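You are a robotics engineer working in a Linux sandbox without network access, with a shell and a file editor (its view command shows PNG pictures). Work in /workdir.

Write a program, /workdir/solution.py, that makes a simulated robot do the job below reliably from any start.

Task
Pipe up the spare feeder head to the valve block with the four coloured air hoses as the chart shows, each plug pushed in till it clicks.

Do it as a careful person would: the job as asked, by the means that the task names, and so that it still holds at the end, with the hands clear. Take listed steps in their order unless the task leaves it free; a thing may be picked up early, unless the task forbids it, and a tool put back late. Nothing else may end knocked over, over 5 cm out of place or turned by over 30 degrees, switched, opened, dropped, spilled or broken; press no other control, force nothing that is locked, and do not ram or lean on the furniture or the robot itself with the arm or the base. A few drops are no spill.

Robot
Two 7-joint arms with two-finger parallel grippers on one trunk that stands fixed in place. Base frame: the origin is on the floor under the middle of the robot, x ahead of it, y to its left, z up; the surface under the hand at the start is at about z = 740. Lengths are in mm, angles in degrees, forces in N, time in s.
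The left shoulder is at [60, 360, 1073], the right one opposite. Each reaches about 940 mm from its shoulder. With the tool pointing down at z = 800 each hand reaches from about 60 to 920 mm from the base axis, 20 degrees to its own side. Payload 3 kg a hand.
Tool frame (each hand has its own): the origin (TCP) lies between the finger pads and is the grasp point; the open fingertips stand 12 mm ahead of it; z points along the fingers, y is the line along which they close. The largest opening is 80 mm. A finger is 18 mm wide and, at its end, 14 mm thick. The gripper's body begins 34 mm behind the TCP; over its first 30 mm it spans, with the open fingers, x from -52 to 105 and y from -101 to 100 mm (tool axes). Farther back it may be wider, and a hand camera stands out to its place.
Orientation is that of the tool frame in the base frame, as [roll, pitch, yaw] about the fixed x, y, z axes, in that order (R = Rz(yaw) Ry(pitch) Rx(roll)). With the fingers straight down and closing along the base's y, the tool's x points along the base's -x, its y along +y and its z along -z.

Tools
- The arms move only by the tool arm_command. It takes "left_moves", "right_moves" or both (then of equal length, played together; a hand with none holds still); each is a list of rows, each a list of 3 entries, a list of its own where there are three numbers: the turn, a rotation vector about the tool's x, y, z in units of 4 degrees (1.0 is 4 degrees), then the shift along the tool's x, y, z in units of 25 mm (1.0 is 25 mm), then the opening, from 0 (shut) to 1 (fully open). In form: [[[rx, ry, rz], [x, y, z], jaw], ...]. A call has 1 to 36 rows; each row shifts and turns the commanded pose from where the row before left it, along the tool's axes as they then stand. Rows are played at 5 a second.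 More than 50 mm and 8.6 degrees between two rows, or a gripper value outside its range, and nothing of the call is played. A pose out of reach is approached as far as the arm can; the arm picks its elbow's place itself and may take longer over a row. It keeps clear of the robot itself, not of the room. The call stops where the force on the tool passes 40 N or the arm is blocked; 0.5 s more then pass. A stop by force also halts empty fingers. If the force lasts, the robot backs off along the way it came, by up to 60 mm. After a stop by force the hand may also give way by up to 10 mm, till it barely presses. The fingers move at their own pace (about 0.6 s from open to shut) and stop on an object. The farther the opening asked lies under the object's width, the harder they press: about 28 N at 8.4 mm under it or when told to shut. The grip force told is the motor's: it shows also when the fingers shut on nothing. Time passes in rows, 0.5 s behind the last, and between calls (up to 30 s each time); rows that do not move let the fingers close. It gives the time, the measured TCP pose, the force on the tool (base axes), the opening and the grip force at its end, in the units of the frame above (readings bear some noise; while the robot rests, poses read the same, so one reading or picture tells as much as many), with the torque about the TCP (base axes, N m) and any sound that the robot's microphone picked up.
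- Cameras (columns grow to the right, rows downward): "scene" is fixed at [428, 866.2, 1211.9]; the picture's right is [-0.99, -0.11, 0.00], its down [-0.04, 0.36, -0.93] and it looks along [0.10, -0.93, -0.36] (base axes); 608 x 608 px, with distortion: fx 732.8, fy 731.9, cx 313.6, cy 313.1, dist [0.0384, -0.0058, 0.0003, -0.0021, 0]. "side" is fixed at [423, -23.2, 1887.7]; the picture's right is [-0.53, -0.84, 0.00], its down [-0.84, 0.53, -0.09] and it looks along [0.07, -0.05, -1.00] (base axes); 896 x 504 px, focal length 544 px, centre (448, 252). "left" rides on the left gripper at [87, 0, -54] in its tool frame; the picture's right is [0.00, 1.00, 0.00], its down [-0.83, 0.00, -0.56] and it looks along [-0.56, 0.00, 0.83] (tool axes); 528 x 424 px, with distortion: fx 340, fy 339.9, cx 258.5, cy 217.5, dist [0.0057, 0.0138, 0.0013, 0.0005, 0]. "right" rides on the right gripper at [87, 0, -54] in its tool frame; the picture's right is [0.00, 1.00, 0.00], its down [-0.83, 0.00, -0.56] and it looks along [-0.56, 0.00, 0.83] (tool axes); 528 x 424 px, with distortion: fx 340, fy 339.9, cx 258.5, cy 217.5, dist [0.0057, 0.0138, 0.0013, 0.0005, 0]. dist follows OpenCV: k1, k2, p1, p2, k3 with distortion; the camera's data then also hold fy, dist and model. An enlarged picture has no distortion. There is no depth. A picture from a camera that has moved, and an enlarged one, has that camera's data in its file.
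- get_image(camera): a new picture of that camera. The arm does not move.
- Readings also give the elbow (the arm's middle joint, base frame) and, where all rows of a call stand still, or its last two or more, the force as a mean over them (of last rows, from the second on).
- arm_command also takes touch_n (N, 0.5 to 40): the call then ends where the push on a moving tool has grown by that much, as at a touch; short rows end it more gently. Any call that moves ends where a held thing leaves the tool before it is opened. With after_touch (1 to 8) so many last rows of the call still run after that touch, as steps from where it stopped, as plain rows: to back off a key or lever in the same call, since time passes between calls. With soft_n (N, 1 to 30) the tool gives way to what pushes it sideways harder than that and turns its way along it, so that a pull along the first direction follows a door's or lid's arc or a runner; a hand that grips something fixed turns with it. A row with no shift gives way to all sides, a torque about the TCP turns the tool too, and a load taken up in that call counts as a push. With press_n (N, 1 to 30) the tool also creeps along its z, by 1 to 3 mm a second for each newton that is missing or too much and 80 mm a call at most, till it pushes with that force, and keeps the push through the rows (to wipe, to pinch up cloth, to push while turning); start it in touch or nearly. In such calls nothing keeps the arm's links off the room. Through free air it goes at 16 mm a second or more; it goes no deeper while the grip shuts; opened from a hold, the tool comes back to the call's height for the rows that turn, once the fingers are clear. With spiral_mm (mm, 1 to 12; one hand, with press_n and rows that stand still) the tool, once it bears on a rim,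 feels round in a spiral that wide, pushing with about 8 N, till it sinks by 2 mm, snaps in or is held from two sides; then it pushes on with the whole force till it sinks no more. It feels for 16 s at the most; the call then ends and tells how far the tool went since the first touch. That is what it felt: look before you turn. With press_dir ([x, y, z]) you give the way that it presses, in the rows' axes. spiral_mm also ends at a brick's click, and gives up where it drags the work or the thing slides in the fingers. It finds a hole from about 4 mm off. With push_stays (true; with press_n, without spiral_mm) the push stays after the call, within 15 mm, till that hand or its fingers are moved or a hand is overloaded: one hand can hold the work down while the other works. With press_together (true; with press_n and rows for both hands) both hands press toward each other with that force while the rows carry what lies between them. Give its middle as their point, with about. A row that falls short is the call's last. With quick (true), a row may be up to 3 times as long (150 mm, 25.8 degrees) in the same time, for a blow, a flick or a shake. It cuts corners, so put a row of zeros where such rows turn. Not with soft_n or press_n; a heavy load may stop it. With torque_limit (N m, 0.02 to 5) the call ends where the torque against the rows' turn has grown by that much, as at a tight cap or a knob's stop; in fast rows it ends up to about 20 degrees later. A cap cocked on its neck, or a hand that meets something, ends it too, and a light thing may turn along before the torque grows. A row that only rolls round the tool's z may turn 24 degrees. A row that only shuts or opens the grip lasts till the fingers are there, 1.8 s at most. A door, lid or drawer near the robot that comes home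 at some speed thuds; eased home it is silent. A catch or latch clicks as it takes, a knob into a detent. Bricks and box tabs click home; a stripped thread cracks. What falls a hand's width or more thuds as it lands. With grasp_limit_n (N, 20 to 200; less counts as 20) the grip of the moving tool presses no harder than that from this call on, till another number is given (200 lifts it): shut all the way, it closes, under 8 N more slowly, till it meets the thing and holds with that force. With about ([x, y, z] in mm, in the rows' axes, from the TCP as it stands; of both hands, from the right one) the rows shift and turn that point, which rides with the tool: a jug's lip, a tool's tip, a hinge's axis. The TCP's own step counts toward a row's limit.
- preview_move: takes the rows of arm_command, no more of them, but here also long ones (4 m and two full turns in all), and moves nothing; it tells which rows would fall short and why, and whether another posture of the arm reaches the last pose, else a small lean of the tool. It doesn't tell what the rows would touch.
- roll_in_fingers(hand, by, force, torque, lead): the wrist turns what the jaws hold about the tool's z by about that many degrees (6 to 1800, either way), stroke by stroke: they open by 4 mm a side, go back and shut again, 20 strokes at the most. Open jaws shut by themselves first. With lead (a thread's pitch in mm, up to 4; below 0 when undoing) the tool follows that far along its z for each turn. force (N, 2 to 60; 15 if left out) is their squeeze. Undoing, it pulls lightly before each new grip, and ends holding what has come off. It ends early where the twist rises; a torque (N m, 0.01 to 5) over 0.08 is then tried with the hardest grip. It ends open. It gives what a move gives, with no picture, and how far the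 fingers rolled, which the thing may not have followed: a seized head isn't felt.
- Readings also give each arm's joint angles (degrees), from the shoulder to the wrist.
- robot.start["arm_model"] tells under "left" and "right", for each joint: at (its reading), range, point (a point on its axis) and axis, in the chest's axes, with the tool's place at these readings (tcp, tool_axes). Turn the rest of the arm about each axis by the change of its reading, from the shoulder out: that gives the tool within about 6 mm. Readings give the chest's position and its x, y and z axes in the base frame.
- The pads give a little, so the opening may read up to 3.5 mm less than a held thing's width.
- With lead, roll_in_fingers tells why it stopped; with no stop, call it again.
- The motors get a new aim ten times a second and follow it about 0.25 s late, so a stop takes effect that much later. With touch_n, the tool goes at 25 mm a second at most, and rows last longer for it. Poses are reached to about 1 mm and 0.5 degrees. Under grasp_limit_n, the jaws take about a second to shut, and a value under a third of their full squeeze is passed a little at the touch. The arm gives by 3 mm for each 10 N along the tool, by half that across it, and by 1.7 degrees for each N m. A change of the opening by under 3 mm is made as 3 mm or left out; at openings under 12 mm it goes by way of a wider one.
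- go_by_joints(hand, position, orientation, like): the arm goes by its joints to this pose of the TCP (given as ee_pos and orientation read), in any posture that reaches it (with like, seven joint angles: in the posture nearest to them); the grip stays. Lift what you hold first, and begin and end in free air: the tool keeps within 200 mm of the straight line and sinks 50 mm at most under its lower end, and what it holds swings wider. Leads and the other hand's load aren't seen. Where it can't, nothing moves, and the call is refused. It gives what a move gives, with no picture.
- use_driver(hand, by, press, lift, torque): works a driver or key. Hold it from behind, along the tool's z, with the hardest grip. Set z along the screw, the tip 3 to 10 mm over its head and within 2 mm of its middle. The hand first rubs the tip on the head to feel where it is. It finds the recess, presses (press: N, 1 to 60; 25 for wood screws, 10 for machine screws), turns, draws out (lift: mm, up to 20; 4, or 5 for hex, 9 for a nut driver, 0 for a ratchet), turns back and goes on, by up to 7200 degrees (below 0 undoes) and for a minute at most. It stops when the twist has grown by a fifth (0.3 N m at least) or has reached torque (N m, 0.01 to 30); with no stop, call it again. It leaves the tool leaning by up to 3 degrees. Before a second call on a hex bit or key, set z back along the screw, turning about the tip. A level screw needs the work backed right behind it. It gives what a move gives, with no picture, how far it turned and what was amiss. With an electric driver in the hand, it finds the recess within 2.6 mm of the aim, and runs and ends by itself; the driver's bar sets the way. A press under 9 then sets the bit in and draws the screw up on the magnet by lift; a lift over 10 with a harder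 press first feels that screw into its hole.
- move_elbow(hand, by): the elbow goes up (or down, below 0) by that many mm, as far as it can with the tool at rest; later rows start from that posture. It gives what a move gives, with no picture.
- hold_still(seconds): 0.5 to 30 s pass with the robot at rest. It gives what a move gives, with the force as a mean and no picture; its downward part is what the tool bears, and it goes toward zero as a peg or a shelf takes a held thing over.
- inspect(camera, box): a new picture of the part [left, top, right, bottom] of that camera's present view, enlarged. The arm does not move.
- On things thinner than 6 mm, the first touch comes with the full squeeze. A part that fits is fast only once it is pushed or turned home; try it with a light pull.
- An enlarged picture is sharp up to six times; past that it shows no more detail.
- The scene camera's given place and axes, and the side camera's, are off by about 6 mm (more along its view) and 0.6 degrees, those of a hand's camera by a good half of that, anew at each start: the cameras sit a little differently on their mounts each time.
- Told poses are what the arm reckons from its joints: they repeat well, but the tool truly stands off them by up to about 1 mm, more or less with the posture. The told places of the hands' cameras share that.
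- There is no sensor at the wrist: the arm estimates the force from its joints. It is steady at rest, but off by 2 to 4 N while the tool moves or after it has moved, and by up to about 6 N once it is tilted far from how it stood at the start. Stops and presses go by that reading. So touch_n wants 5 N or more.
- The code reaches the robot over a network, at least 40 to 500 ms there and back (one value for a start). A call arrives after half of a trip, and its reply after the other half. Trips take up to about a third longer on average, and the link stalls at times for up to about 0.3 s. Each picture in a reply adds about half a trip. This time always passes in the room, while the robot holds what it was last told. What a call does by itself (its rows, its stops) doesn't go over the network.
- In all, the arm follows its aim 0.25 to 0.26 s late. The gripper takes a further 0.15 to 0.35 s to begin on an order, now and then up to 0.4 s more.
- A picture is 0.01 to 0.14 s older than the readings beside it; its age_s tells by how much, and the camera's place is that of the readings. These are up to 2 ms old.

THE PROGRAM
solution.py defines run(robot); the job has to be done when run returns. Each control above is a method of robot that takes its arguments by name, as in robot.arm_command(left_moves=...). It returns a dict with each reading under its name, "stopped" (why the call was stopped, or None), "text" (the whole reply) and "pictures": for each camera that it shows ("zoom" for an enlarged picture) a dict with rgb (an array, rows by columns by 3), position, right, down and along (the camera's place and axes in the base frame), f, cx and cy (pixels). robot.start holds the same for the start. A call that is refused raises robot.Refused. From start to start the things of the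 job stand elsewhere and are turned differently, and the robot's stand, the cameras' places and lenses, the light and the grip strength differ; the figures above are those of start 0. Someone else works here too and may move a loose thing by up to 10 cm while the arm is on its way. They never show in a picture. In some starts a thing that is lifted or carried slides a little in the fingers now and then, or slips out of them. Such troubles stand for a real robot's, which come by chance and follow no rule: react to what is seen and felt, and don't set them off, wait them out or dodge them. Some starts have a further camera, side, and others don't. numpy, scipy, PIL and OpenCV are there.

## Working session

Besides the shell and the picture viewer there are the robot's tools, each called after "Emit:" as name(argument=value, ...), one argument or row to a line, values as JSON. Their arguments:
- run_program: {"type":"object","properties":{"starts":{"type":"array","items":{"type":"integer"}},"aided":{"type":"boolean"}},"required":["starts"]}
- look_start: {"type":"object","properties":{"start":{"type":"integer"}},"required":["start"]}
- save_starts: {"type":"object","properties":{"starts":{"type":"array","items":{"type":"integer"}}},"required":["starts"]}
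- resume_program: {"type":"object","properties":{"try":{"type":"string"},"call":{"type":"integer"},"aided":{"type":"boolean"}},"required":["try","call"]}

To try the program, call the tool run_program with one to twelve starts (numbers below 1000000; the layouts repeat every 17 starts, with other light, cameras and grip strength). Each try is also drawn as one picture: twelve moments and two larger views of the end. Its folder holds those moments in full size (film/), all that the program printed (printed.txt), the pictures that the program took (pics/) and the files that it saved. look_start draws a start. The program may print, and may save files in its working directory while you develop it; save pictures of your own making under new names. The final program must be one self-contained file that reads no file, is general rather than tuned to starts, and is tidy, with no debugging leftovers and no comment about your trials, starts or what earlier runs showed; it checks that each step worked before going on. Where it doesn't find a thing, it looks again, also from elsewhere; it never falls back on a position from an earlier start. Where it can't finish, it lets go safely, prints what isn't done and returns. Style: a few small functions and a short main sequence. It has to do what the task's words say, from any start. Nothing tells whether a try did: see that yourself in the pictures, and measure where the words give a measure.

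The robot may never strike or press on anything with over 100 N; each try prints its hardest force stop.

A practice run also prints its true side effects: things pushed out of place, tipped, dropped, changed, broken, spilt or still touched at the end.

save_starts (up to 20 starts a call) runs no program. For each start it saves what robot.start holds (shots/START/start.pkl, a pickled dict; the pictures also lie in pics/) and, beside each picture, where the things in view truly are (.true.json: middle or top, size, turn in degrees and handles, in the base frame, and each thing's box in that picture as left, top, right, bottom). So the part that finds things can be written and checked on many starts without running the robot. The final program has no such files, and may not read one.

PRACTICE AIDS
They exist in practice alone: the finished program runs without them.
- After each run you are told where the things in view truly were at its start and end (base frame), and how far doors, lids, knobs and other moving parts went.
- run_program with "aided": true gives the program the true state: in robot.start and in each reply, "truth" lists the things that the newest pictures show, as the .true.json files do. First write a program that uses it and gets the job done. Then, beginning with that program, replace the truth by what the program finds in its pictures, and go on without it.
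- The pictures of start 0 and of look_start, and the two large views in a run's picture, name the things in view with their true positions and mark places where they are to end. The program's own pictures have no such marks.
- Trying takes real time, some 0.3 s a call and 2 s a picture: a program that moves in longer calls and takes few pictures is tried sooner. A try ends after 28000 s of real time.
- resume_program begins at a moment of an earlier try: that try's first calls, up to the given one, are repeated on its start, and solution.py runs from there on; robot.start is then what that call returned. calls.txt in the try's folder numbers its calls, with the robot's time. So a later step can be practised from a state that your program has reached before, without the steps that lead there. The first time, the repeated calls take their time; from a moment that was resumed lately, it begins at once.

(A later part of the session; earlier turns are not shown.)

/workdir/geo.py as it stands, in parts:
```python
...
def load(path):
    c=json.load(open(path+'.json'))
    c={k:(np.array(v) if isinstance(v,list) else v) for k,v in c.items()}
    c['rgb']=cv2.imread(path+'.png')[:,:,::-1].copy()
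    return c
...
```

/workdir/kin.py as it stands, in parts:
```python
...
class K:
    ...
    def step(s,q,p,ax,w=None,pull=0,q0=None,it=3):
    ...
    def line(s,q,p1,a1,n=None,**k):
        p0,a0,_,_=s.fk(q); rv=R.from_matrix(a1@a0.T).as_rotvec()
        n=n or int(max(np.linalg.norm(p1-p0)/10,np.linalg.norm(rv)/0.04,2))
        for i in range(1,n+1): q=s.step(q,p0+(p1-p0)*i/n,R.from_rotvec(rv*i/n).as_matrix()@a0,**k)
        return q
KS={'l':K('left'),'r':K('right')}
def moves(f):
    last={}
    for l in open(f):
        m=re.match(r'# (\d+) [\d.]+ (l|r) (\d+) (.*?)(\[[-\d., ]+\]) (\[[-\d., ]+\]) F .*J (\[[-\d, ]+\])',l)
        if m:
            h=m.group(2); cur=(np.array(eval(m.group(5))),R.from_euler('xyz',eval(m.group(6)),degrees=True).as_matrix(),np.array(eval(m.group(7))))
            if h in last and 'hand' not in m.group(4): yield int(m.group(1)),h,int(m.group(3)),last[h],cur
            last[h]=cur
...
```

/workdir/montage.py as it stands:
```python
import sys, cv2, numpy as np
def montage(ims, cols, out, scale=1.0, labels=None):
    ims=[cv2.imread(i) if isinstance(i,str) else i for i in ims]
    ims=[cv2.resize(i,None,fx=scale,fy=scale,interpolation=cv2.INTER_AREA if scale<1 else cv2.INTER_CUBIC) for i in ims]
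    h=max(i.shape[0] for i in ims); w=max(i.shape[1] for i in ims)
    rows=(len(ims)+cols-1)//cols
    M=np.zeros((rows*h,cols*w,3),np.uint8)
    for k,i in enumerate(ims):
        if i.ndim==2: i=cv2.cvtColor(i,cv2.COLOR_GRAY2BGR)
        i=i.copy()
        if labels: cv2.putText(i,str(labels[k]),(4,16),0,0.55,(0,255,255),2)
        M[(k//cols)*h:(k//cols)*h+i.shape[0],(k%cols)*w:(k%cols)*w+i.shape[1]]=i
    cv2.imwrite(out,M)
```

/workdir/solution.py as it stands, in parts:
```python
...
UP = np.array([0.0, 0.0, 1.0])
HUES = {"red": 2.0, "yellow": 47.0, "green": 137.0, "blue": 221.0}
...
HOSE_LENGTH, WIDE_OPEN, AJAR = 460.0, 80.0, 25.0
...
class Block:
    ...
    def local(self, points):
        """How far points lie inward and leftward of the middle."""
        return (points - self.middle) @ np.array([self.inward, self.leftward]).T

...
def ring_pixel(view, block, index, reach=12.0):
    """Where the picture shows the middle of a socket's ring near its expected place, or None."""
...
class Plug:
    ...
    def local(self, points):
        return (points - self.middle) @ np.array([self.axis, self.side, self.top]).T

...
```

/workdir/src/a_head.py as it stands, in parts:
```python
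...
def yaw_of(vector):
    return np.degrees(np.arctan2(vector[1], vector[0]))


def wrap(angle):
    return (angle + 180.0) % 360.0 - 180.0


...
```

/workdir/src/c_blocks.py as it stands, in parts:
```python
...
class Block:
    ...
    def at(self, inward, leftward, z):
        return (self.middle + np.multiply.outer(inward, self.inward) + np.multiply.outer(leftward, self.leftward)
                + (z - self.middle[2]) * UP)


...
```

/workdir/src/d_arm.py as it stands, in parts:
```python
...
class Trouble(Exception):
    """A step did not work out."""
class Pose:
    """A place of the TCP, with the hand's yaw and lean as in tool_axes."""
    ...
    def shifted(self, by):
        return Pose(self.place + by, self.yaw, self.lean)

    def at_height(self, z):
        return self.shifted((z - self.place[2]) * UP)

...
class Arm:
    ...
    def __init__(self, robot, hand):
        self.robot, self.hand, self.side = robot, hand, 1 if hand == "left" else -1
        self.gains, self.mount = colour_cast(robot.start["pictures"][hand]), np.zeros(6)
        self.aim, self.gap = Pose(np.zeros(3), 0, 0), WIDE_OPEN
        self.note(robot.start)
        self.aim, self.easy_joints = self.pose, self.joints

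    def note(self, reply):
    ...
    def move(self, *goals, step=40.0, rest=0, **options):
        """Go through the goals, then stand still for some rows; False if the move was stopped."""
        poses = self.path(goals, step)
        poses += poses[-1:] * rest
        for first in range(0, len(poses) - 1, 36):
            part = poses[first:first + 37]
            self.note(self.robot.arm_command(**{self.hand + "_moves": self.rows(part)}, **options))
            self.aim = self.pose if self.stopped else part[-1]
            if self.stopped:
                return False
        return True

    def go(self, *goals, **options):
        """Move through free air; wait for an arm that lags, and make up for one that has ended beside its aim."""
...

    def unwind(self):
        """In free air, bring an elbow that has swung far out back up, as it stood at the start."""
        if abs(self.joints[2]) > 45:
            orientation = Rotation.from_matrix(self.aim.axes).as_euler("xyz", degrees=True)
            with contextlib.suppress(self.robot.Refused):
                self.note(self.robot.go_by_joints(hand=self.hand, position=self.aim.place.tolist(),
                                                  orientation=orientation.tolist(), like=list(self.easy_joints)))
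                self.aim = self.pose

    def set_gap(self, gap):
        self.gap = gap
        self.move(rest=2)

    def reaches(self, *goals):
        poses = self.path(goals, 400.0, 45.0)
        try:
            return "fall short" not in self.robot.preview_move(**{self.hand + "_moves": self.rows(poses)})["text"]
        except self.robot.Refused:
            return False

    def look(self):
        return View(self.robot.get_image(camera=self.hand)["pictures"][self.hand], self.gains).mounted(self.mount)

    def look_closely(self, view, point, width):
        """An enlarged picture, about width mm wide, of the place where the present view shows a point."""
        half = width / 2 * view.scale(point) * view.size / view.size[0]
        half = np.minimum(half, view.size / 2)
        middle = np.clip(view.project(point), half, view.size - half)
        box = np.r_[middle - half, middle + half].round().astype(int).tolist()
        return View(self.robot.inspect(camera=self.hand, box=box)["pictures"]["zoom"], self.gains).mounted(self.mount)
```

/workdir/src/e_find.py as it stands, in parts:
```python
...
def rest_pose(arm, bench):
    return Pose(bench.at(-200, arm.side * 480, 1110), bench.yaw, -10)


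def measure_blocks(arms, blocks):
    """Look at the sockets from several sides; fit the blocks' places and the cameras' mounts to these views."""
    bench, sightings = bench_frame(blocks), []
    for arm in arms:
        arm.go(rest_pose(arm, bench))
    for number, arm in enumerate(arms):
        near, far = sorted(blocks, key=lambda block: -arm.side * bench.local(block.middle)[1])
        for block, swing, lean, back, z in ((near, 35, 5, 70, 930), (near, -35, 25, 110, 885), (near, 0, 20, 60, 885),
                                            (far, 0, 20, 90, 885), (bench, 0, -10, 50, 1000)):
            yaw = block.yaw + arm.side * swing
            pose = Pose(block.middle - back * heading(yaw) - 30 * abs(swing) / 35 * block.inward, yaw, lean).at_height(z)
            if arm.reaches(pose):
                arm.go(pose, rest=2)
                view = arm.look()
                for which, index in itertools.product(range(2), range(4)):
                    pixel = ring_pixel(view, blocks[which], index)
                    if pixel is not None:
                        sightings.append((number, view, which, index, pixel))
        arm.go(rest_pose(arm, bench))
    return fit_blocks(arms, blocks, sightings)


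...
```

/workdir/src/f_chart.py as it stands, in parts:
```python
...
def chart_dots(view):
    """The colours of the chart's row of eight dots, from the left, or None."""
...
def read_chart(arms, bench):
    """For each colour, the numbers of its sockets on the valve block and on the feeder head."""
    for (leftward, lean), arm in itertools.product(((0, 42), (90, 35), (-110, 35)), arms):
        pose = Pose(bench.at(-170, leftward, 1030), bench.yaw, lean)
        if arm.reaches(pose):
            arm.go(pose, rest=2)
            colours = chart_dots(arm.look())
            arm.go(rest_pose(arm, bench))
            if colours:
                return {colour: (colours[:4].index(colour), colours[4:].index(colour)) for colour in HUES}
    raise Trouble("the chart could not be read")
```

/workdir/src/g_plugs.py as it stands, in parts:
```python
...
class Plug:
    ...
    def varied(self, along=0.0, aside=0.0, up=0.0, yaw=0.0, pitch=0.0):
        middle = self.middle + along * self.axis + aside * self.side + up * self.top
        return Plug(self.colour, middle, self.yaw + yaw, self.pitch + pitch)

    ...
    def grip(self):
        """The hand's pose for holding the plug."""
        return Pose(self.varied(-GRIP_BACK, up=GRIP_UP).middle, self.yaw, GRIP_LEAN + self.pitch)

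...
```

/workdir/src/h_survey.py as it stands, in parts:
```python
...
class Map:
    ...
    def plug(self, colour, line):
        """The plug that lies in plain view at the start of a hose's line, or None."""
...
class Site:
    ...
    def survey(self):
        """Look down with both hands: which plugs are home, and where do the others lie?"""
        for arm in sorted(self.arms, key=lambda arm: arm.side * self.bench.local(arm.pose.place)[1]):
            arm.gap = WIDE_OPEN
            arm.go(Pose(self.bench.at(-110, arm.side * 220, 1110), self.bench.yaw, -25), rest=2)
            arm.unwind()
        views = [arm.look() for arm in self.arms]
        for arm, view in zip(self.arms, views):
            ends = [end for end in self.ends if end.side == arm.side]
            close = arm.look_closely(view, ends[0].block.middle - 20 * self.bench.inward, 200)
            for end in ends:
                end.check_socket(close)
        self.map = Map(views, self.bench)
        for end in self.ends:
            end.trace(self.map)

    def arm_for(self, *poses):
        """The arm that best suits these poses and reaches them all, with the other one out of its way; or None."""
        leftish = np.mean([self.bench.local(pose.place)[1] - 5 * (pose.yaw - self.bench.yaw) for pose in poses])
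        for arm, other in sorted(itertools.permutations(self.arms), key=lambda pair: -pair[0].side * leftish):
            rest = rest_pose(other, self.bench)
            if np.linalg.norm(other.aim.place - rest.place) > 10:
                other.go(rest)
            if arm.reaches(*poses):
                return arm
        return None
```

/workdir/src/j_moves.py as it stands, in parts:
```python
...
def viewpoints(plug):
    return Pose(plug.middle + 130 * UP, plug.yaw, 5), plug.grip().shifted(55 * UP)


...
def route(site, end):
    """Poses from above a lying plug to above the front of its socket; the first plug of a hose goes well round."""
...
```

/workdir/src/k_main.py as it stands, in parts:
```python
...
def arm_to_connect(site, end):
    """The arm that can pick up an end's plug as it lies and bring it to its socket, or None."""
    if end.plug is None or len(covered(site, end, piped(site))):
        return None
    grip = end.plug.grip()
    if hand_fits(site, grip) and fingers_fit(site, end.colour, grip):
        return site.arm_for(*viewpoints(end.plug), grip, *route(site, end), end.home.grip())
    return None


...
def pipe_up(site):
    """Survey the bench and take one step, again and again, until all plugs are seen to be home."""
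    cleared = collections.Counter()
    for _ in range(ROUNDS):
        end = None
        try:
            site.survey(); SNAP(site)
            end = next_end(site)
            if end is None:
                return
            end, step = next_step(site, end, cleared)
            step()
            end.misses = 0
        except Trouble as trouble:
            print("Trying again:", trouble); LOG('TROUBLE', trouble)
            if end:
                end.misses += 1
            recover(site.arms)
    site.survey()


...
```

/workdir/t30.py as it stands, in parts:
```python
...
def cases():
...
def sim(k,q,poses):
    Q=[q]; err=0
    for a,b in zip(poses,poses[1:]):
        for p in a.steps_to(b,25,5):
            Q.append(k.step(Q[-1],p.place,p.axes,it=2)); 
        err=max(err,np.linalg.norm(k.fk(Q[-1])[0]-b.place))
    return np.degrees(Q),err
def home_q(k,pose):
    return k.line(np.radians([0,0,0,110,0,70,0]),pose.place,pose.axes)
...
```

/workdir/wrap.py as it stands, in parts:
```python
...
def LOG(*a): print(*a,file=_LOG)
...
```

```bash
cd /workdir && cat > t31.py <<'E'
from t30 import *
out=[]
for name,bench,e,hand in cases():
    if name not in ('019_start1','019_start6','019_start7','019_start8','019_start14','018_start0','018_start2'): continue
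    txt=[]
    for h,side in (('l',1),('r',-1)):
        k=kin.KS[h]; sv=Pose(bench.at(-110,side*220,1110),bench.yaw,-25)
        g=e.plug.grip(); top=viewpoints(e.plug)[0].at_height(1000)
        poses=[top,*viewpoints(e.plug),g,*route(NS(bench=bench),e),e.home.grip(),e.home.grip().at_height(910),sv]
        t=[]
        for j3 in (-50,-25,0,25,50):
            q=np.radians([0,20,0,110,0,50,0]); q=k.line(q,top.place,top.axes)
            w=np.ones(7); w[2]=0
            for v in np.linspace(q[2],np.radians(j3),12): q[2]=v; q=k.step(q,top.place,top.axes,w=w)
            Q,err=sim(k,q,poses)
            lim=np.degrees(k.lim); mg=np.minimum(Q-lim[:,0],lim[:,1]-Q).min(0)
            t.append('  --  ' if err>3 else f'{mg.min():2.0f}/{np.abs(np.diff(Q,axis=0)).sum()/10:3.0f}')
        txt.append(' '.join(t))
    print(name[4:].ljust(8),e.colour[0],'%2d'%e.side,hand[0],'%4d %4d %4d'%(*e.plug.middle[:2],e.plug.yaw),' | '.join(txt))
E
time python3 t31.py
```

```text
start0   r  1 l  600  -80  -15 37/ 69 31/ 56 31/ 58 34/ 69 40/ 71 | 30/ 67 35/ 66 36/ 72 22/ 82 14/ 88
start0   r -1 r  467  -19  -85 32/ 84 36/ 85 36/ 79 34/ 76 35/ 78 |  0/ 74  3/ 79  1/ 95  0/109  3/ 83
start0   y -1 r  497   21   -4 30/ 67 29/ 63 30/ 69 23/ 83 15/ 85 | 18/ 68 17/ 63 22/ 73 17/ 83 11/ 83
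start0   y  1 l  464   -7   67 10/ 66  1/ 66  1/ 69  0/ 75  0/ 79 | 33/ 99 30/104 25/ 83 25/ 76 26/ 84
start0   b -1 l  567  183  -50 39/ 92 35/ 94 28/ 82 27/ 78 28/ 83 | 23/ 69 16/ 66  7/ 69  1/ 74  0/ 77
start0   b  1 l  504  113   61 22/ 67  7/ 65  3/ 69  4/ 76  5/ 82 | 27/ 77 33/ 74 35/ 64 36/ 66 36/ 75
start0   g  1 r  493 -333   10   --     --     --     --     --   |   --     --    8/110  8/ 94   --  
start0   g -1 r  430 -155  -94 26/ 74 31/ 75 36/ 70 40/ 70 42/ 72 |  0/ 89  0/103  0/ 93  0/ 88  0/ 85
start2   r  1 l  547  176   -8 12/115  9/ 69  8/ 67   --    1/120 |   --     --     --     --     --  
start2   r -1 r  474  137  -55 28/111 26/120 15/113 18/ 97 17/ 97 | 19/ 59  6/ 59  3/ 61  0/ 65  0/ 70
start2   y -1 r  465   50   -4 25/ 74 24/ 64 25/ 74  6/ 89  5/ 91 | 35/ 59 34/ 58 32/ 62 15/ 68  7/ 70
start2   y  1 l  438  125   94  0/104   --    1/101  0/ 93  0/ 87 | 21/ 79 25/ 79 28/ 74 32/ 74 34/ 75
start2   g  1 r  595  -70   -1 24/ 78 20/ 62 22/ 71 19/ 81 14/ 83 | 34/ 62 35/ 58 35/ 63 39/ 75 28/ 76
start2   g -1 r  466  -24  -69 39/ 94 33/ 98 28/ 84 28/ 75 29/ 81 |  7/ 64  2/ 64  2/ 67  0/ 73  0/ 78
start2   b -1 l  534  445  -23   --     --     --     --    7/128 |   --     --     --     --     --  
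start2   b  1 l  403  260   96  0/120  0/109  0/104  0/100  1/ 96 | 11/ 75 15/ 75 18/ 71 21/ 71 21/ 73
start1   r  1 l  496  -43  -24  3/114  2/ 69  3/ 82  0/136  0/122 | 30/ 72 30/ 76 11/ 80  1/ 89  1/ 94
start1   r -1 l  382   76  -74 20/119 19/118 18/135 13/117 15/126 |  0/ 72  2/ 79  2/ 95   --    2/ 82
start1   y -1 l  386  170  -24   --     --     --     --     --   | 19/ 69 20/ 69  9/ 75  0/ 79  2/ 83
start1   y  1 r  394  101   75   --     --     --     --     --   | 32/ 93 31/ 90 28/ 74 28/ 71 29/ 81
start1   b -1 l  363  348  -27  2/112   --     --     --    3/131 | 17/ 73 20/ 67 12/ 70  5/ 75  1/ 80
start1   b -1 l  363  348  -27  2/112   --     --     --    3/132 | 17/ 73 20/ 67 12/ 70  5/ 75  1/ 80
start1   b -1 l  386  348  -26   --     --     --     --     --   | 15/ 76 22/ 67 15/ 70  8/ 75  1/ 81
start14  r  1 l  478   85   18  4/ 79  7/ 92  1/118  0/115  1/123 | 26/ 70 31/ 64 34/ 67 34/ 79 28/ 85
start14  r -1 l  454   89  -49 28/119   --   14/100 15/ 85 13/100 | 23/ 62  9/ 60  2/ 63  0/ 67  1/ 71
start6   r  1 r  463 -115   14  2/ 85  4/ 86   --    1/119  0/111 | 13/126 11/ 88 12/ 87   --    2/123
start6   r -1 l  366   10  -68 26/119 24/138 12/109 15/101 13/102 |  0/ 85  0/ 78  0/ 95  0/ 90  0/ 85
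start6   y -1 l  362   86  -11 11/ 98   --     --     --   10/101 |  7/ 77  9/ 81   --    0/ 95   --  
start6   y  1 r  359   37   76  0/ 98   --    0/ 98  0/ 93  0/ 88 | 28/110 24/129 19/102 20/ 86 19/ 91
start6   g  1 r  462 -290  -15 22/ 80 16/ 75 19/ 79 10/ 84  6/ 88 |  1/117   --     --     --     --  
start6   g -1 l  352 -132  -74 27/ 96 21/ 95 26/ 80 26/ 71 28/ 83 |  1/116  0/104  0/ 98  0/ 94  0/ 93
start6   b -1 l  427  340  -25   --     --     --     --     --   | 12/ 90 19/ 77 17/ 80  7/ 84  1/ 92
start6   b  1 r  365  172   72  0/120  0/114  1/103  0/101 11/ 93 | 29/ 86 27/ 90 31/ 67 31/ 68 31/ 78
start7   r  1 l  452 -106   10 20/ 66 20/ 65 25/ 71 12/ 75  4/ 78 | 15/107 15/ 75 13/ 90  3/122  5/121
start7   r -1 l  425 -109  -57 31/ 91 29/ 77 28/ 62 28/ 70 32/ 83 |  8/ 84  4/ 89  7/ 94  0/106  6/113
start7   y -1 l  393  -11  -18 22/ 88 22/ 76 22/ 87  1/105  4/107 |  1/100   --    0/152   --     --  
start7   y  1 r  378 -105   77  0/ 71  0/ 77  0/103   --    0/ 83 |   --   15/118   --     --   11/126
start8   y -1 r  587 -166  -16   --     --     --     --     --   |  5/ 79  5/ 83   --    1/115  1/108
start8   y  1 r  480 -162   50 23/ 58 11/ 58  3/ 59  1/ 63  0/ 67 | 26/114 25/124 13/115 16/117 16/101
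start8   r  1 r  454 -321    4 19/ 72 28/ 63 33/ 66 29/ 70 21/ 69 |   --    3/111  3/ 98   --    1/124
start8   r -1 l  455 -157  -86 18/ 76 22/ 76 26/ 70 29/ 70 30/ 73 |   --     --     --    1/ 99   --  
start8   b -1 l  487   63   -4 25/ 68 25/ 62 25/ 71 12/ 88  9/ 87 | 16/ 77 15/ 66 20/ 77 13/ 85 11/ 86
start8   b  1 r  459    0   70  6/ 63  3/ 64  0/ 67  0/ 72  0/ 77 | 40/ 99 33/104 26/102 26/ 81 27/ 84
start8   g  1 r  420 -417   14   --     --     --     --     --   |   --     --     --     --     --  
start8   g  1 r  422 -416    2   --     --     --     --     --   |   --     --     --     --     --  
start8   g -1 r  425 -307  -85   --     --     --     --     --   |   --    0/116   --     --    0/ 95
real	0m25.755s
user	0m25.907s
sys	0m0.040s
```

```bash
cd /workdir && awk '/CONNECT blue -1/{f=1} f&&/^#.* J /{print} /SURVEY/{if(f)exit}' runs/018_start2/log.txt | cut -c1-170 | sed 's/F \[[^]]*\]//'; awk '/CONNECT yellow -1/{f=1} f&&/^#.* J /{print} /SURVEY/{if(f)exit}' runs/019_start8/log.txt | cut -c1-170| sed 's/F \[[^]]*\]//'; cat > t32.py <<'E'
from kin import *
np.set_printoptions(precision=0,suppress=True,linewidth=200)
E=[]
for f in sorted(glob.glob('/workdir/runs/01[89]_start*/log.txt')):
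    for n,h,rows,a,b in moves(f):
        if rows<=15 and np.abs(a[2]-b[2]).max()>8 and n<330:
            k=KS[h]; q=k.line(np.radians(a[2]),b[0],b[1]); e=np.degrees(q)-b[2]
            E.append(np.abs(e).max())
            if E[-1]>25: print(f.split('/')[-2],n,h,rows,a[2],'->',b[2],e)
print(np.percentile(E,[50,75,90,95,99]),len(E))
E
python3 t32.py | tail -32
```

```text
# 262 392.2 r 7  [534.7, -347.7, 1109.7] [179.9, -10.2, -168.6]  o 79.8 J [22, -9, -19, 120, -4, 78, -7] 
# 263 394.7 l 9  [534.4, 444.2, 877.2] [180.0, 4.6, 156.0]  o 80.0 J [-69, 14, 55, 143, -20, 26, -21] 
# 266 397.0 l 5  [527.8, 447.6, 809.8] [180.0, 19.8, 155.9]  o 80.0 J [-56, 26, 33, 148, -34, -3, -17] 
# 269 399.3 l 2  [526.1, 445.9, 776.4] [179.7, 19.9, 158.1]  o 25.0 J [-41, 29, 19, 147, -32, -10, -15] 
# 270 401.2 l 6 {'touch_n': 10} [526.5, 446.3, 755.2] [179.7, 19.9, 158.1]  o 25.0 J [-36, 32, 14, 145, -31, -13, -16] 
# 271 402.6 l 2  [526.4, 446.3, 755.2] [179.7, 19.9, 158.1]  o 13.6 J [-36, 32, 14, 145, -31, -13, -16] 
# 272 410.9 l 36  [570.2, 89.5, 823.2] [179.7, 19.9, -168.8]  o 13.6 J [84, 42, -48, 127, 50, 17, 11] 
# 273 412.4 l 4  [607.0, 97.0, 822.3] [179.7, 19.9, -168.7]  o 13.6 J [78, 45, -47, 121, 49, 19, 10] 
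# 274 414.3 l 6  [606.9, 96.9, 822.4] [179.7, 19.9, -168.7]  o 13.6 J [78, 45, -47, 121, 49, 19, 10] 
# 277 416.8 l 6  [608.2, 97.3, 795.2] [179.7, 19.9, -168.7]  o 13.6 J [75, 47, -42, 119, 51, 16, 8] 
# 278 421.4 l 5 {'press_n': 30, 'spiral_mm': 4} [627.8, 101.3, 797.7] [179.4, 18.5, -168.9]  o 13.6 J [72, 48, -42, 116, 49, 20, 9] ['the left tool went
# 279 422.2 l 1  [627.8, 101.3, 797.8] [-179.8, 18.4, -168.6]  o 13.6 J [71, 48, -42, 116, 50, 19, 8] 
# 280 423.6 l 2  [627.8, 101.3, 797.7] [-179.8, 18.4, -168.6]  o 24.6 J [71, 48, -42, 116, 50, 19, 8] 
# 281 425.1 l 4  [615.9, 99.0, 834.4] [-179.8, 18.4, -168.6]  o 24.6 J [76, 43, -47, 120, 46, 21, 11] 
# 282 426.2 l 2  [615.7, 99.1, 909.1] [-179.8, 18.4, -168.6]  o 24.6 J [86, 37, -59, 122, 39, 28, 15] 
# 283 429.1 l 11  [484.2, 355.5, 1109.2] [-179.8, -25.0, -168.8]  o 80.0 J [111, 16, -118, 118, 14, 95, -2] 
# 284 431.6 r 9  [571.6, -75.3, 1109.3] [179.9, -25.1, -168.7]  o 79.8 J [31, 22, -6, 80, 8, 102, 14] 
# 75 112.8 r 11  [585.6, -166.5, 875.8] [-179.8, 5.0, 164.1]  o 79.5 J [-8, 20, 28, 127, -23, 32, 54] ['head pan, tilt: [-15.5, 52.7]']
# 78 115.0 r 5  [578.9, -165.0, 808.2] [-179.6, 19.7, 164.1]  o 79.5 J [12, 26, 5, 129, -60, 15, 90] ['head pan, tilt: [-15.5, 52.7]']
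# 81 117.3 r 2  [575.8, -163.6, 776.2] [-179.7, 19.7, 160.9]  o 25.0 J [15, 31, 2, 127, -66, 14, 99] ['head pan, tilt: [-15.5, 52.7]']
# 82 119.2 r 6 {'touch_n': 10} [575.6, -163.1, 754.6] [-179.8, 19.7, 160.9]  o 25.0 J [17, 34, 0, 125, -69, 13, 103] ['head pan, tilt: [-15.5, 52.7]']
# 83 120.7 r 2  [575.6, -162.7, 754.6] [-179.9, 19.7, 160.8]  o 13.6 J [17, 34, 0, 125, -69, 12, 103] ['head pan, tilt: [-15.5, 52.7]']
# 84 126.6 r 26  [537.0, -375.4, 825.1] [-179.7, 20.0, 166.7]  o 13.6 J [-17, 18, 4, 142, -82, 2, 83] ['head pan, tilt: [-15.5, 52.7]']
# 85 128.1 r 4  [536.5, -375.1, 815.1] [-179.7, 20.0, 166.7]  o 13.6 J [-15, 20, 3, 140, -88, 2, 89] ['head pan, tilt: [-15.5, 52.7]']
# 88 130.4 r 5  [537.8, -375.8, 796.2] [-179.7, 20.0, 166.7]  o 13.6 J [-15, 24, 3, 137, -98, 2, 99] ['head pan, tilt: [-15.5, 52.7]']
# 89 135.7 r 5 {'press_n': 30, 'spiral_mm': 4} [559.5, -379.4, 797.2] [-179.5, 17.4, 166.7]  o 13.6 J [-18, 25, 7, 137, -74, 4, 74] ['the right tool wen
# 90 136.6 r 1  [559.5, -379.5, 797.1] [179.9, 17.4, 166.6]  o 13.6 J [-19, 25, 7, 137, -74, 3, 74] ['head pan, tilt: [-15.5, 52.7]']
# 91 137.9 r 2  [559.5, -379.4, 797.1] [179.9, 17.4, 166.6]  o 24.6 J [-19, 25, 7, 137, -74, 3, 74] ['head pan, tilt: [-15.5, 52.7]']
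# 92 139.4 r 4  [548.0, -376.7, 834.5] [179.9, 17.4, 166.6]  o 24.6 J [-25, 17, 14, 143, -62, 5, 62] ['head pan, tilt: [-15.5, 52.7]']
# 93 140.7 r 2  [547.4, -376.6, 909.4] [179.9, 17.4, 166.6]  o 24.6 J [-41, 3, 36, 150, -22, 11, 30] ['head pan, tilt: [-15.5, 52.7]']
# 94 143.2 r 9  [464.1, -383.0, 1109.4] [179.7, -24.9, 166.9]  o 79.5 J [-41, -13, 33, 122, 8, 94, 2] ['head pan, tilt: [-15.5, 52.7]']
# 95 146.5 l 9  [567.0, 44.5, 1108.9] [180.0, -25.1, 166.8]  o 80.0 J [25, 25, 6, 76, 5, 103, 18] ['head pan, tilt: [-15.5, 52.7]']
018_start0 254 r 5 [ 32   1 -28 153   4  20 -10] -> [-20  18  27 159  20 -17 -26] [ 27.   0. -20. -19. 103.  14. -94.]
018_start10 204 r 5 [  8  -1   4 157  -4  20  20] -> [ 70  35 -66 154 -68 -27  88] [-32. -19.  29.  -6. -20.  20.  10.]
018_start15 314 l 15 [ 71  -5 -57 114   7  91  27] -> [-54 -34  95 148  48  43  95] [ -2.  21.  -1.   3. -31. -11.  22.]
018_start2 168 l 15 [ 67 -17 -63 118  -7  94  21] -> [-61 -44  98 142  55  51  89] [-15.  30.  13.   3. -38. -17.  26.]
019_start1 110 l 5 [ 24  -7   6 163   0  19   6] -> [-58 -41 112 157 114  27 -72] [  92.   54. -109.   12.  -97.  -49.   67.]
019_start1 225 l 5 [ 14 -15 -15 172  -6  18 -21] -> [  23    6  -12  159  125    8 -139] [  73.  -11. -103.   14. -171.  -21.  139.]
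019_start14 11 l 13 [  1   0  23 143  -8  35  70] -> [ 88 -11 -79 169   3 -10 -27] [-40.  10.  54. -13.  90.  12. -73.]
019_start14 14 l 8 [ 88 -11 -79 169   3 -10 -27] -> [103  34 -73 146  70  20 -24] [  44.  -43.  -63.    1. -129.   -7.   95.]
019_start14 131 l 5 [ 19  -4  -1 160  -6  19  30] -> [ 77  25 -63 162 -46 -19  74] [-201.  -38.  195.  -10.  -52.   15.   42.]
019_start14 140 l 4 [ 87  38 -49 171 -22 -33  74] -> [ 41  17  10 174  44 -29  16] [ 65.  20. -82.  -0. -87.  -0.  75.]
019_start3 11 l 13 [  2   6  18 134 -10  38  71] -> [-58  10  75 156  55  -6 -68] [ 34.  -5. -32.  -4.  23.   6. -19.]
019_start6 11 l 13 [  2  -2  32 145  -6  35  75] -> [ 31  -2 -24 168 -49 -14  22] [ 34.  -3. -28.   3.  26.   1. -21.]
019_start6 14 l 8 [ 31  -2 -24 168 -49 -14  22] -> [114  28 -73 149  60  14 -10] [ -72.   -9.   67.  -26.   94.  -38. -110.]
019_start6 27 r 13 [  8   2  30 140  -9  37  80] -> [ -7  -1  25 167 -37 -12  20] [ 36.   0. -35.   0.   3.  -0.  -2.]
019_start6 30 r 8 [ -7  -1  25 167 -37 -12  20] -> [ 98  15 -62 150   3   7  36] [ -68.    8.   77.  -30.  136.  -37. -139.]
019_start6 66 l 3 [105  27 -60 161 -42 -12  92] -> [102 -24 -62 161 -72  35 100] [ 61.  62. -36.   2. 130. -11. -89.]
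019_start6 142 l 5 [ 39  -2   2 158  -8  20  38] -> [100  24 -60 159 -48 -13  83] [-54. -15.  48.  -6. -35.  19.  22.]
019_start6 271 l 5 [ 29 -10 -29 165  -8  19 -18] -> [  86  -44 -113  158 -111   24   47] [ -21.   59.   63.   -2.  224.   -9. -166.]
019_start7 88 l 9 [141  18 -84 151   7  15  47] -> [ 132    7 -107  113   16   93   20] [ 25.  -4. -23.  -0.  -3.  -1.   3.]
019_start8 27 r 13 [ -9  -1  23 144  -7  35  68] -> [ 73 -12 -76 169   4  -9 -29] [-29.   9.  45. -11.  85.  11. -69.]
019_start8 30 r 8 [ 73 -12 -76 169   4  -9 -29] -> [ 94  34 -74 146  72  20 -27] [  59.  -41.  -77.    3. -128.  -10.   95.]
019_start8 65 r 3 [ 46  22 -43 168 -26 -27  36] -> [-30 -20  52 170  54   8 -27] [ 190.   30. -205.    2.  -59.  -11.   43.]
019_start8 139 r 5 [-21  -5  28 160   6  19  -3] -> [-88 -37 114 154 113  25 -79] [   5.   78.  -45.    1. -226.    5.  159.]
019_start8 277 r 5 [-35  -9  30 165  16  19 -23] -> [-102  -31  111  158  115   26  -98] [ 101.   43. -111.   -9.   23.  -25.  -43.]
019_start8 323 r 9 [-159   -4  161  149  -19   10   34] -> [-131   18  131  122   -6   93   18] [-31.  -6.  27.   1.   6.  -0.  -7.]
[ 1.  2.  3.  6. 87.] 1395
```

```bash
cd /workdir && cat > t33.py <<'E'
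from t30 import *
k=kin.KS['l']
print('J6,J4,J2 for radial lean')
for z,lean in ((755,0),(755,20),(798,20),(877,5),(825,20)):
    q=np.radians([0,40,0,80,0,60,0.]); t=[]
    for r in range(880,280,-50):
        p=Pose([60+r,360,z],0,lean); q=k.line(q,p.place,p.axes); d=np.degrees(q)
        t.append('%d:%3d/%3d'%(r,d[5],d[3]))
    print(z,lean,' '.join(t))
for name,h,J in (('7','r',[47, 45, -6, 90, 163, -33, -122]),('7','r',[42, 48, 0, 87, 156, -34, -117]),('14','l',[44, -6, -10, 145, 164, -33, -128])):
    k=kin.KS[h]; q=np.radians(J); p,a,_,_=k.fk(q); yaw=yaw_of(a[:,1])-90; lean=np.degrees(np.arctan2(-a[2,0],-a[2,2]))
    for dl in (0,10,20,30):
        P=Pose([p[0],p[1],980],yaw,lean+dl); q2=k.line(q,P.place,P.axes); print(name,dl,np.degrees(q2).round(),k.fk(q2)[0]-P.place)
E
python3 t33.py; grep '^#.* J ' runs/019_start1/log.txt | tail -2 | cut -c1-200; grep '^#.* J ' runs/019_start7/log.txt | tail -2 | cut -c1-200;  grep '^#.* J ' runs/019_start14/log.txt | tail -2 | cut -c1-200
```

```text
J6,J4,J2 for radial lean
755 0 880: 69/ 32 830: 64/ 32 780: 58/ 52 730: 47/ 76 680: 39/ 92 630: 33/105 580: 27/117 530: 21/127 480: 16/137 430: 11/146 380:  5/154 330:  0/161
755 20 880: 47/ 26 830: 48/ 52 780: 43/ 73 730: 40/ 88 680: 37/100 630: 34/110 580: 32/119 530: 31/127 480: 30/135 430: 29/143 380: 30/150 330: 30/157
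798 20 880: 31/ 90 830: 38/ 59 780: 29/ 79 730: 23/ 94 680: 17/106 630: 11/116 580:  5/125 530:  0/132 480: -4/133 430:  0/139 380:  3/146 330:  5/153
877 5 880: 35/ 37 830: 88/ 17 780: 85/ 17 730: 83/ 17 680: 82/ 17 630: 86/ 17 580: 86/ 17 530: 87/ 17 480: 89/ 17 430: 81/ 17 380: 83/ 17 330: 85/ 17
825 20 880: 49/ 30 830: 33/ 64 780: 24/ 84 730: 17/ 98 680: 11/111 630:  5/122 580:  0/133 530: -4/142 480: -8/151 430:-13/160 380:-18/168 330:-31/172
7 0 [  48.   25.   -8.  107.  163.  -33. -124.] [-32.8 -42.  -62.4]
7 10 [  66.   27.  -26.  102.  163.  -33. -121.] [ -9.1 -17.2 -21.8]
7 20 [  75.   27.  -30.  104.  146.  -31. -102.] [-0. -0. -0.]
7 30 [ 98.  36. -53. 111. 143. -22. -88.] [-0. -0. -0.]
7 0 [  47.   26.   -8.  106.  164.  -33. -125.] [-37.  -44.6 -65.6]
7 10 [  59.   27.  -19.  102.  157.  -33. -117.] [-12.4 -21.9 -27.6]
7 20 [  71.   28.  -27.  102.  147.  -32. -103.] [-0. -0. -0.]
7 30 [ 92.  34. -46. 110. 134. -24. -81.] [-0. -0. -0.]
14 0 [  43.   -8.  -10.  146.  164.  -33. -129.] [ -1.4   4.3 -28.7]
14 10 [  42.  -15.    0.  150.  150.  -33. -109.] [0. 0. 0.]
14 20 [ 36. -18.  17. 159. 132. -29. -81.] [-0.  0.  0.]
14 30 [ 27. -20.  36. 169. 109. -29. -47.] [-0.  0.  0.]
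# 317 468.8 l 6  [472.4, 165.9, 926.0] [-178.7, 14.9, -179.2] F [-0.6, 2.8, -0.6] o 79.4 J [25, 15, 6, 120, 165, -32, -137] 
# 318 469.7 l 29  [472.3, 167.1, 925.9] [-178.9, 14.6, -179.6] F [-0.7, 2.2, -0.6] o 79.4 J [24, 15, 7, 120, 165, -33, -137] ['left hand out of reach, approached as far as the arm can: row 1 (row 1: j
# 294 402.0 r 6  [453.9, -178.3, 924.7] [178.6, 13.0, -179.5] F [-0.3, -0.9, 0.2] o 80.0 J [17, 13, 13, 124, 165, -32, -139] 
# 295 402.8 r 30  [454.2, -179.1, 925.6] [178.6, 13.0, -179.5] F [-0.7, -0.9, 0.3] o 80.0 J [17, 13, 14, 124, 165, -33, -139] ['right hand out of reach, approached as far as the arm can: row 1 (row 1:
# 215 292.3 l 6  [367.4, 255.1, 947.3] [-179.2, 11.4, -173.3] F [0.3, 0.7, -0.2] o 80.0 J [53, -6, -27, 143, 165, -32, -135] 
# 216 293.2 l 25  [367.4, 255.1, 947.4] [-179.2, 11.4, -173.3] F [0.5, 0.7, -0.3] o 80.0 J [53, -6, -27, 143, 165, -32, -135] ['left hand out of reach, approached as far as the arm can: row 1 (row 1: 
```

```bash
cd /workdir && cat > t34.py <<'E'
from t30 import *
rng=np.random.default_rng(0)
out=[]
for name,bench,e,hand in cases():
    row=[]; plug0=e.plug
    for h,side in (('l',1),('r',-1)):
        k=kin.KS[h]; sv=Pose(bench.at(-110,side*220,1110),bench.yaw,-25)
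        res=[]
        for j3 in (-40,-25,-10,0,10,25):
            e.plug=plug0.varied(*rng.normal(0,[4,4,0,4])); g=e.plug.grip()
            q=home_q(k,sv); w=np.ones(7); w[2]=0
            for v in np.linspace(q[2],np.radians(j3),12): q[2]=v; q=k.step(q,sv.place,sv.axes,w=w)
            poses=[sv,*viewpoints(e.plug),g,*route(NS(bench=bench),e),e.home.grip(),e.home.grip().at_height(850)]
            Q,err=sim(k,q,poses)
            Q2,err2=sim(k,np.radians(Q[-1]),[poses[-1],poses[-1].at_height(910),sv])
            res.append((err>3,err2>3,np.abs(np.diff(Q,axis=0)).sum()))
        e.plug=plug0
        P=[plug0.grip(),*route(NS(bench=bench),e),e.home.grip()]
        row.append((np.array(res),[(p.place,p.yaw,p.lean) for p in P]))
    out.append((name,e.colour,e.side,hand,bench.yaw,bench.middle,row))
pickle.dump(out,open('t34.pkl','wb'))
E
time python3 t34.py; cat > t35.py <<'E'
from dev import *
import itertools
out=pickle.load(open('t34.pkl','rb'))
def bad(r): return r[:,0].mean()
def ease(side,p,a,b,c,d):
    place,yaw,lean=p; o=place-[60,side*360,0]; dist=np.hypot(*o[:2]); turn=wrap(yaw-yaw_of(o))
    bend=(dist-330)/9.5-1.4*lean*np.cos(np.radians(turn))
    return min(bend,(a-side*turn)/b,(c-dist)/d)
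print('present',sum(bad(r[6][r[3]=='right'][0]) for r in out),'stuck',sum(r[6][r[3]=='right'][0][:,1].mean() for r in out),'best',sum(min(bad(x[0]) for x in r[6]) for r in out),len(out))
res=[]
for par in itertools.product((100,110,120,130,140),(1,2,3),(820,840,860,880),(1,2,4)):
    ch=[int(min(ease(-1,p,*par) for p in r[6][1][1])>min(ease(1,p,*par) for p in r[6][0][1])) for r in out]
    res.append((round(sum(bad(r[6][c][0]) for r,c in zip(out,ch)),1),round(sum(r[6][c][0][:,1].mean() for r,c in zip(out,ch)),1),round(np.mean([r[6][c][0][:,2].mean() for r,c in zip(out,ch)])),par))
for r in sorted(res)[:12]: print(r)
print(sorted(res)[-1])
par=(120,2,860,2)
for r in out:
    e=[min(ease(s,p,*par) for p in x[1]) for s,x in zip((1,-1),r[6])]; c=int(e[1]>e[0])
    if bad(r[6][c][0])>0.2 or r[6][c][0][:,1].mean()>0.2: print(r[:4],r[6][0][1][0][0][:2],round(r[6][0][1][0][1]),np.array(e),[x[0][:,:2].mean(0) for x in r[6]])
E
python3 t35.py
```

```text
present 20.833333333333336 stuck 6.833333333333332 best 5.833333333333334 141
(np.float64(7.8), np.float64(4.0), 711, (100, 1, 820, 1))
(np.float64(8.7), np.float64(3.3), 709, (120, 1, 820, 1))
(np.float64(8.7), np.float64(3.3), 709, (120, 2, 820, 1))
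(np.float64(8.7), np.float64(3.3), 709, (120, 3, 820, 1))
(np.float64(8.7), np.float64(3.3), 709, (130, 1, 820, 1))
(np.float64(8.7), np.float64(3.3), 709, (130, 2, 820, 1))
(np.float64(8.7), np.float64(3.3), 709, (130, 3, 820, 1))
(np.float64(8.7), np.float64(3.3), 709, (140, 1, 820, 1))
(np.float64(8.7), np.float64(3.3), 709, (140, 2, 820, 1))
(np.float64(8.7), np.float64(3.3), 709, (140, 3, 820, 1))
(np.float64(8.7), np.float64(3.3), 710, (100, 3, 820, 1))
(np.float64(8.7), np.float64(3.3), 710, (110, 2, 820, 1))
(np.float64(22.3), np.float64(13.7), 764, (100, 2, 880, 1))
('018_start0', 'green', 1, 'right') [ 486.7 -335.1] 10 [  0.5 -20.5] [array([0.7, 0.7]), array([0.5, 0.5])]
('018_start2', 'red', 1, 'left') [540.3 177.3] -9 [-19.9  -8.7] [array([0.2, 0. ]), array([1., 1.])]
('018_start2', 'blue', -1, 'left') [528.4 448.5] -24 [-18.  -37.2] [array([1., 1.]), array([1. , 0.2])]
('018_start5', 'blue', -1, 'left') [582.6 300.4] -14 [-11.8   3.4] [array([0., 0.]), array([1. , 0.5])]
('019_start15', 'green', 1, 'right') [ 627.5 -249.9] 1 [ 3.  -6.7] [array([1. , 0.5]), array([0., 0.])]
('019_start3', 'red', 1, 'left') [514.5 -36.1] -2 [-16.1  -1.3] [array([0.2, 0. ]), array([1., 1.])]
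('019_start4', 'blue', -1, 'left') [562.3 312.7] -33 [-6.5  8.8] [array([0., 0.]), array([1., 0.])]
('019_start6', 'red', -1, 'left') [363.6  17. ] -68 [-12.9  -7.9] [array([0.3, 0.2]), array([0.8, 0. ])]
('019_start6', 'yellow', -1, 'left') [356.1  88.3] -11 [-16.4 -19. ] [array([1., 0.]), array([0.3, 0.2])]
('019_start6', 'blue', -1, 'left') [421.4 343.1] -25 [-26.3  -5.9] [array([1., 1.]), array([0.3, 0.2])]
('019_start8', 'yellow', -1, 'right') [ 580.5 -164.5] -16 [-15.5 -22.3] [array([1., 1.]), array([0.2, 0.2])]
('019_start8', 'green', 1, 'right') [ 413.5 -419.3] 15 [  2.1 -22.6] [array([1. , 0.3]), array([1. , 0.8])]
('019_start8', 'green', 1, 'right') [ 415.8 -417.1] 3 [  2.7 -24.2] [array([1. , 0.7]), array([1. , 0.3])]
('019_start8', 'green', -1, 'right') [ 424.6 -300.1] -85 [ -0.3 -15.7] [array([1., 1.]), array([0.5, 0. ])]
('019_start9', 'red', 1, 'left') [667.3 -61.2] -26 [-3.6 -2.7] [array([0., 0.]), array([1., 1.])]
('019_start9', 'blue', -1, 'left') [611.8 249.6] 13 [-5.3  6.2] [array([0., 0.]), array([0.7, 0.2])]
real	1m10.464s
user	1m10.590s
sys	0m0.052s
```

```bash
cd /workdir && python3 - <<'E'
import re
def sub(f,a,b,n=1):
    s=open(f).read(); assert s.count(a)>=1,(f,a); open(f,'w').write(s.replace(a,b))
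sub('src/d_arm.py','''        self.aim, self.gap = Pose(np.zeros(3), 0, 0), WIDE_OPEN
''','''        self.shoulder = np.array(robot.start["arm_model"][hand]["point"][0]) + robot.start["chest position"]
        self.aim, self.gap, self.balked = Pose(np.zeros(3), 0, 0), WIDE_OPEN, False
''')
sub('src/d_arm.py','''            self.aim = self.pose
            raise Trouble(f"the {self.hand} hand did not''','''            self.aim, self.balked = self.pose, True
            raise Trouble(f"the {self.hand} hand did not''')
s=open('src/d_arm.py').read()
i=s.index('    def unwind'); j=s.index('    def set_gap')
s=s[:i]+'''    def rise(self, goal):
        """Go to a pose high over the bench; a wound-up wrist or elbow is brought back as it stood at the start."""
        try:
            self.go(goal, rest=2)
            if abs(self.joints[2]) < 45:
                return
        except Trouble:
            self.move(Pose(self.aim.at_height(max(self.aim.place[2], 980)).place, self.aim.yaw, self.aim.lean + 20), step=15)
        if self.pose.place[2] > 900:
            orientation = Rotation.from_matrix(goal.axes).as_euler("xyz", degrees=True)
            with contextlib.suppress(self.robot.Refused):
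                self.note(self.robot.go_by_joints(hand=self.hand, position=goal.place.tolist(),
                                                  orientation=orientation.tolist(), like=list(self.easy_joints)))
        self.aim = self.pose
        self.go(goal, rest=2)

'''+s[j:]
s=s.replace('''    def look(self):''','''    def ease(self, pose):
        """A rough measure of how far a pose keeps the arm from a straight wrist, the wrist's stop and full stretch."""
        out = (pose.place - self.shoulder)[:2]
        distance, turn = np.linalg.norm(out), wrap(pose.yaw - yaw_of(out))
        bend = (distance - 330) / 9.5 - 1.4 * pose.lean * np.cos(np.radians(turn))
        return min(bend, (130 - self.side * turn) / 2, 820 - distance)

    def look(self):''')
open('src/d_arm.py','w').write(s)
sub('src/h_survey.py','''            arm.go(Pose(self.bench.at(-110, arm.side * 220, 1110), self.bench.yaw, -25), rest=2)
            arm.unwind()
''','''            arm.rise(Pose(self.bench.at(-110, arm.side * 220, 1110), self.bench.yaw, -25))
''')
sub('src/h_survey.py','''        leftish = np.mean([self.bench.local(pose.place)[1] - 5 * (pose.yaw - self.bench.yaw) for pose in poses])
        for arm, other in sorted(itertools.permutations(self.arms), key=lambda pair: -pair[0].side * leftish):
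''','''        best, second = sorted(self.arms, key=lambda arm: (arm.balked, -min(map(arm.ease, poses))))
        for arm, other in ((best, second), (second, best)):
''')
sub('src/h_survey.py','other.go(rest)','other.rise(rest)')
sub('src/e_find.py','arm.go(rest_pose(arm, bench))','arm.rise(rest_pose(arm, bench))')
sub('src/f_chart.py','arm.go(rest_pose(arm, bench))','arm.rise(rest_pose(arm, bench))')
sub('src/e_find.py','''            if arm.reaches(pose):
                arm.go(pose, rest=2)
                view = arm.look()
                for which, index in itertools.product(range(2), range(4)):
                    pixel = ring_pixel(view, blocks[which], index)
                    if pixel is not None:
                        sightings.append((number, view, which, index, pixel))
''','''            view = arm.look_from(pose)
            for which, index in itertools.product(range(2), range(4)):
                pixel = view and ring_pixel(view, blocks[which], index)
                if pixel is not None:
                    sightings.append((number, view, which, index, pixel))
''')
sub('src/d_arm.py','''    def look_closely(''','''    def look_from(self, pose):
        """A picture from a pose, or from as near to it as the arm gets; None if the pose is out of its reach."""
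        if not self.reaches(pose):
            return None
        with contextlib.suppress(Trouble):
            self.go(pose, rest=2)
        return self.look()

    def look_closely(''')
sub('src/f_chart.py','''        pose = Pose(bench.at(-170, leftward, 1030), bench.yaw, lean)
        if arm.reaches(pose):
            arm.go(pose, rest=2)
            colours = chart_dots(arm.look())
            arm.rise(rest_pose(arm, bench))
            if colours:
                return {colour: (colours[:4].index(colour), colours[4:].index(colour)) for colour in HUES}
''','''        view = arm.look_from(Pose(bench.at(-170, leftward, 1030), bench.yaw, lean))
        colours = view and chart_dots(view)
        arm.rise(rest_pose(arm, bench))
        if colours:
            return {colour: (colours[:4].index(colour), colours[4:].index(colour)) for colour in HUES}
''')
sub('src/k_main.py','''            end.misses = 0
''','''            end.misses = 0
            for arm in site.arms:
                arm.balked = False
''')
sub('src/k_main.py','''*route(site, end), end.home.grip())''','''*route(site, end), home, home.shifted(40 * UP))''')
sub('src/k_main.py','''    grip = end.plug.grip()
    if hand_fits''','''    grip, home = end.plug.grip(), end.home.grip()
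    if hand_fits''')
sub('src/k_main.py','''print("Trying again:", trouble); LOG''','''LOG''')
E
python3 mk.py wrap.py; python3 -c "
import pickle;s=pickle.load(open('shots/1/start.pkl','rb'));print(s['chest position'],s['arm_model']['right']['point'][0])"; sed -n 30,75p src/d_arm.py >/dev/null; python3 -m py_compile solution.py
```

```text
[0.1, -0.1, 1073.0] [60.0, -360.0, 0.0]
```

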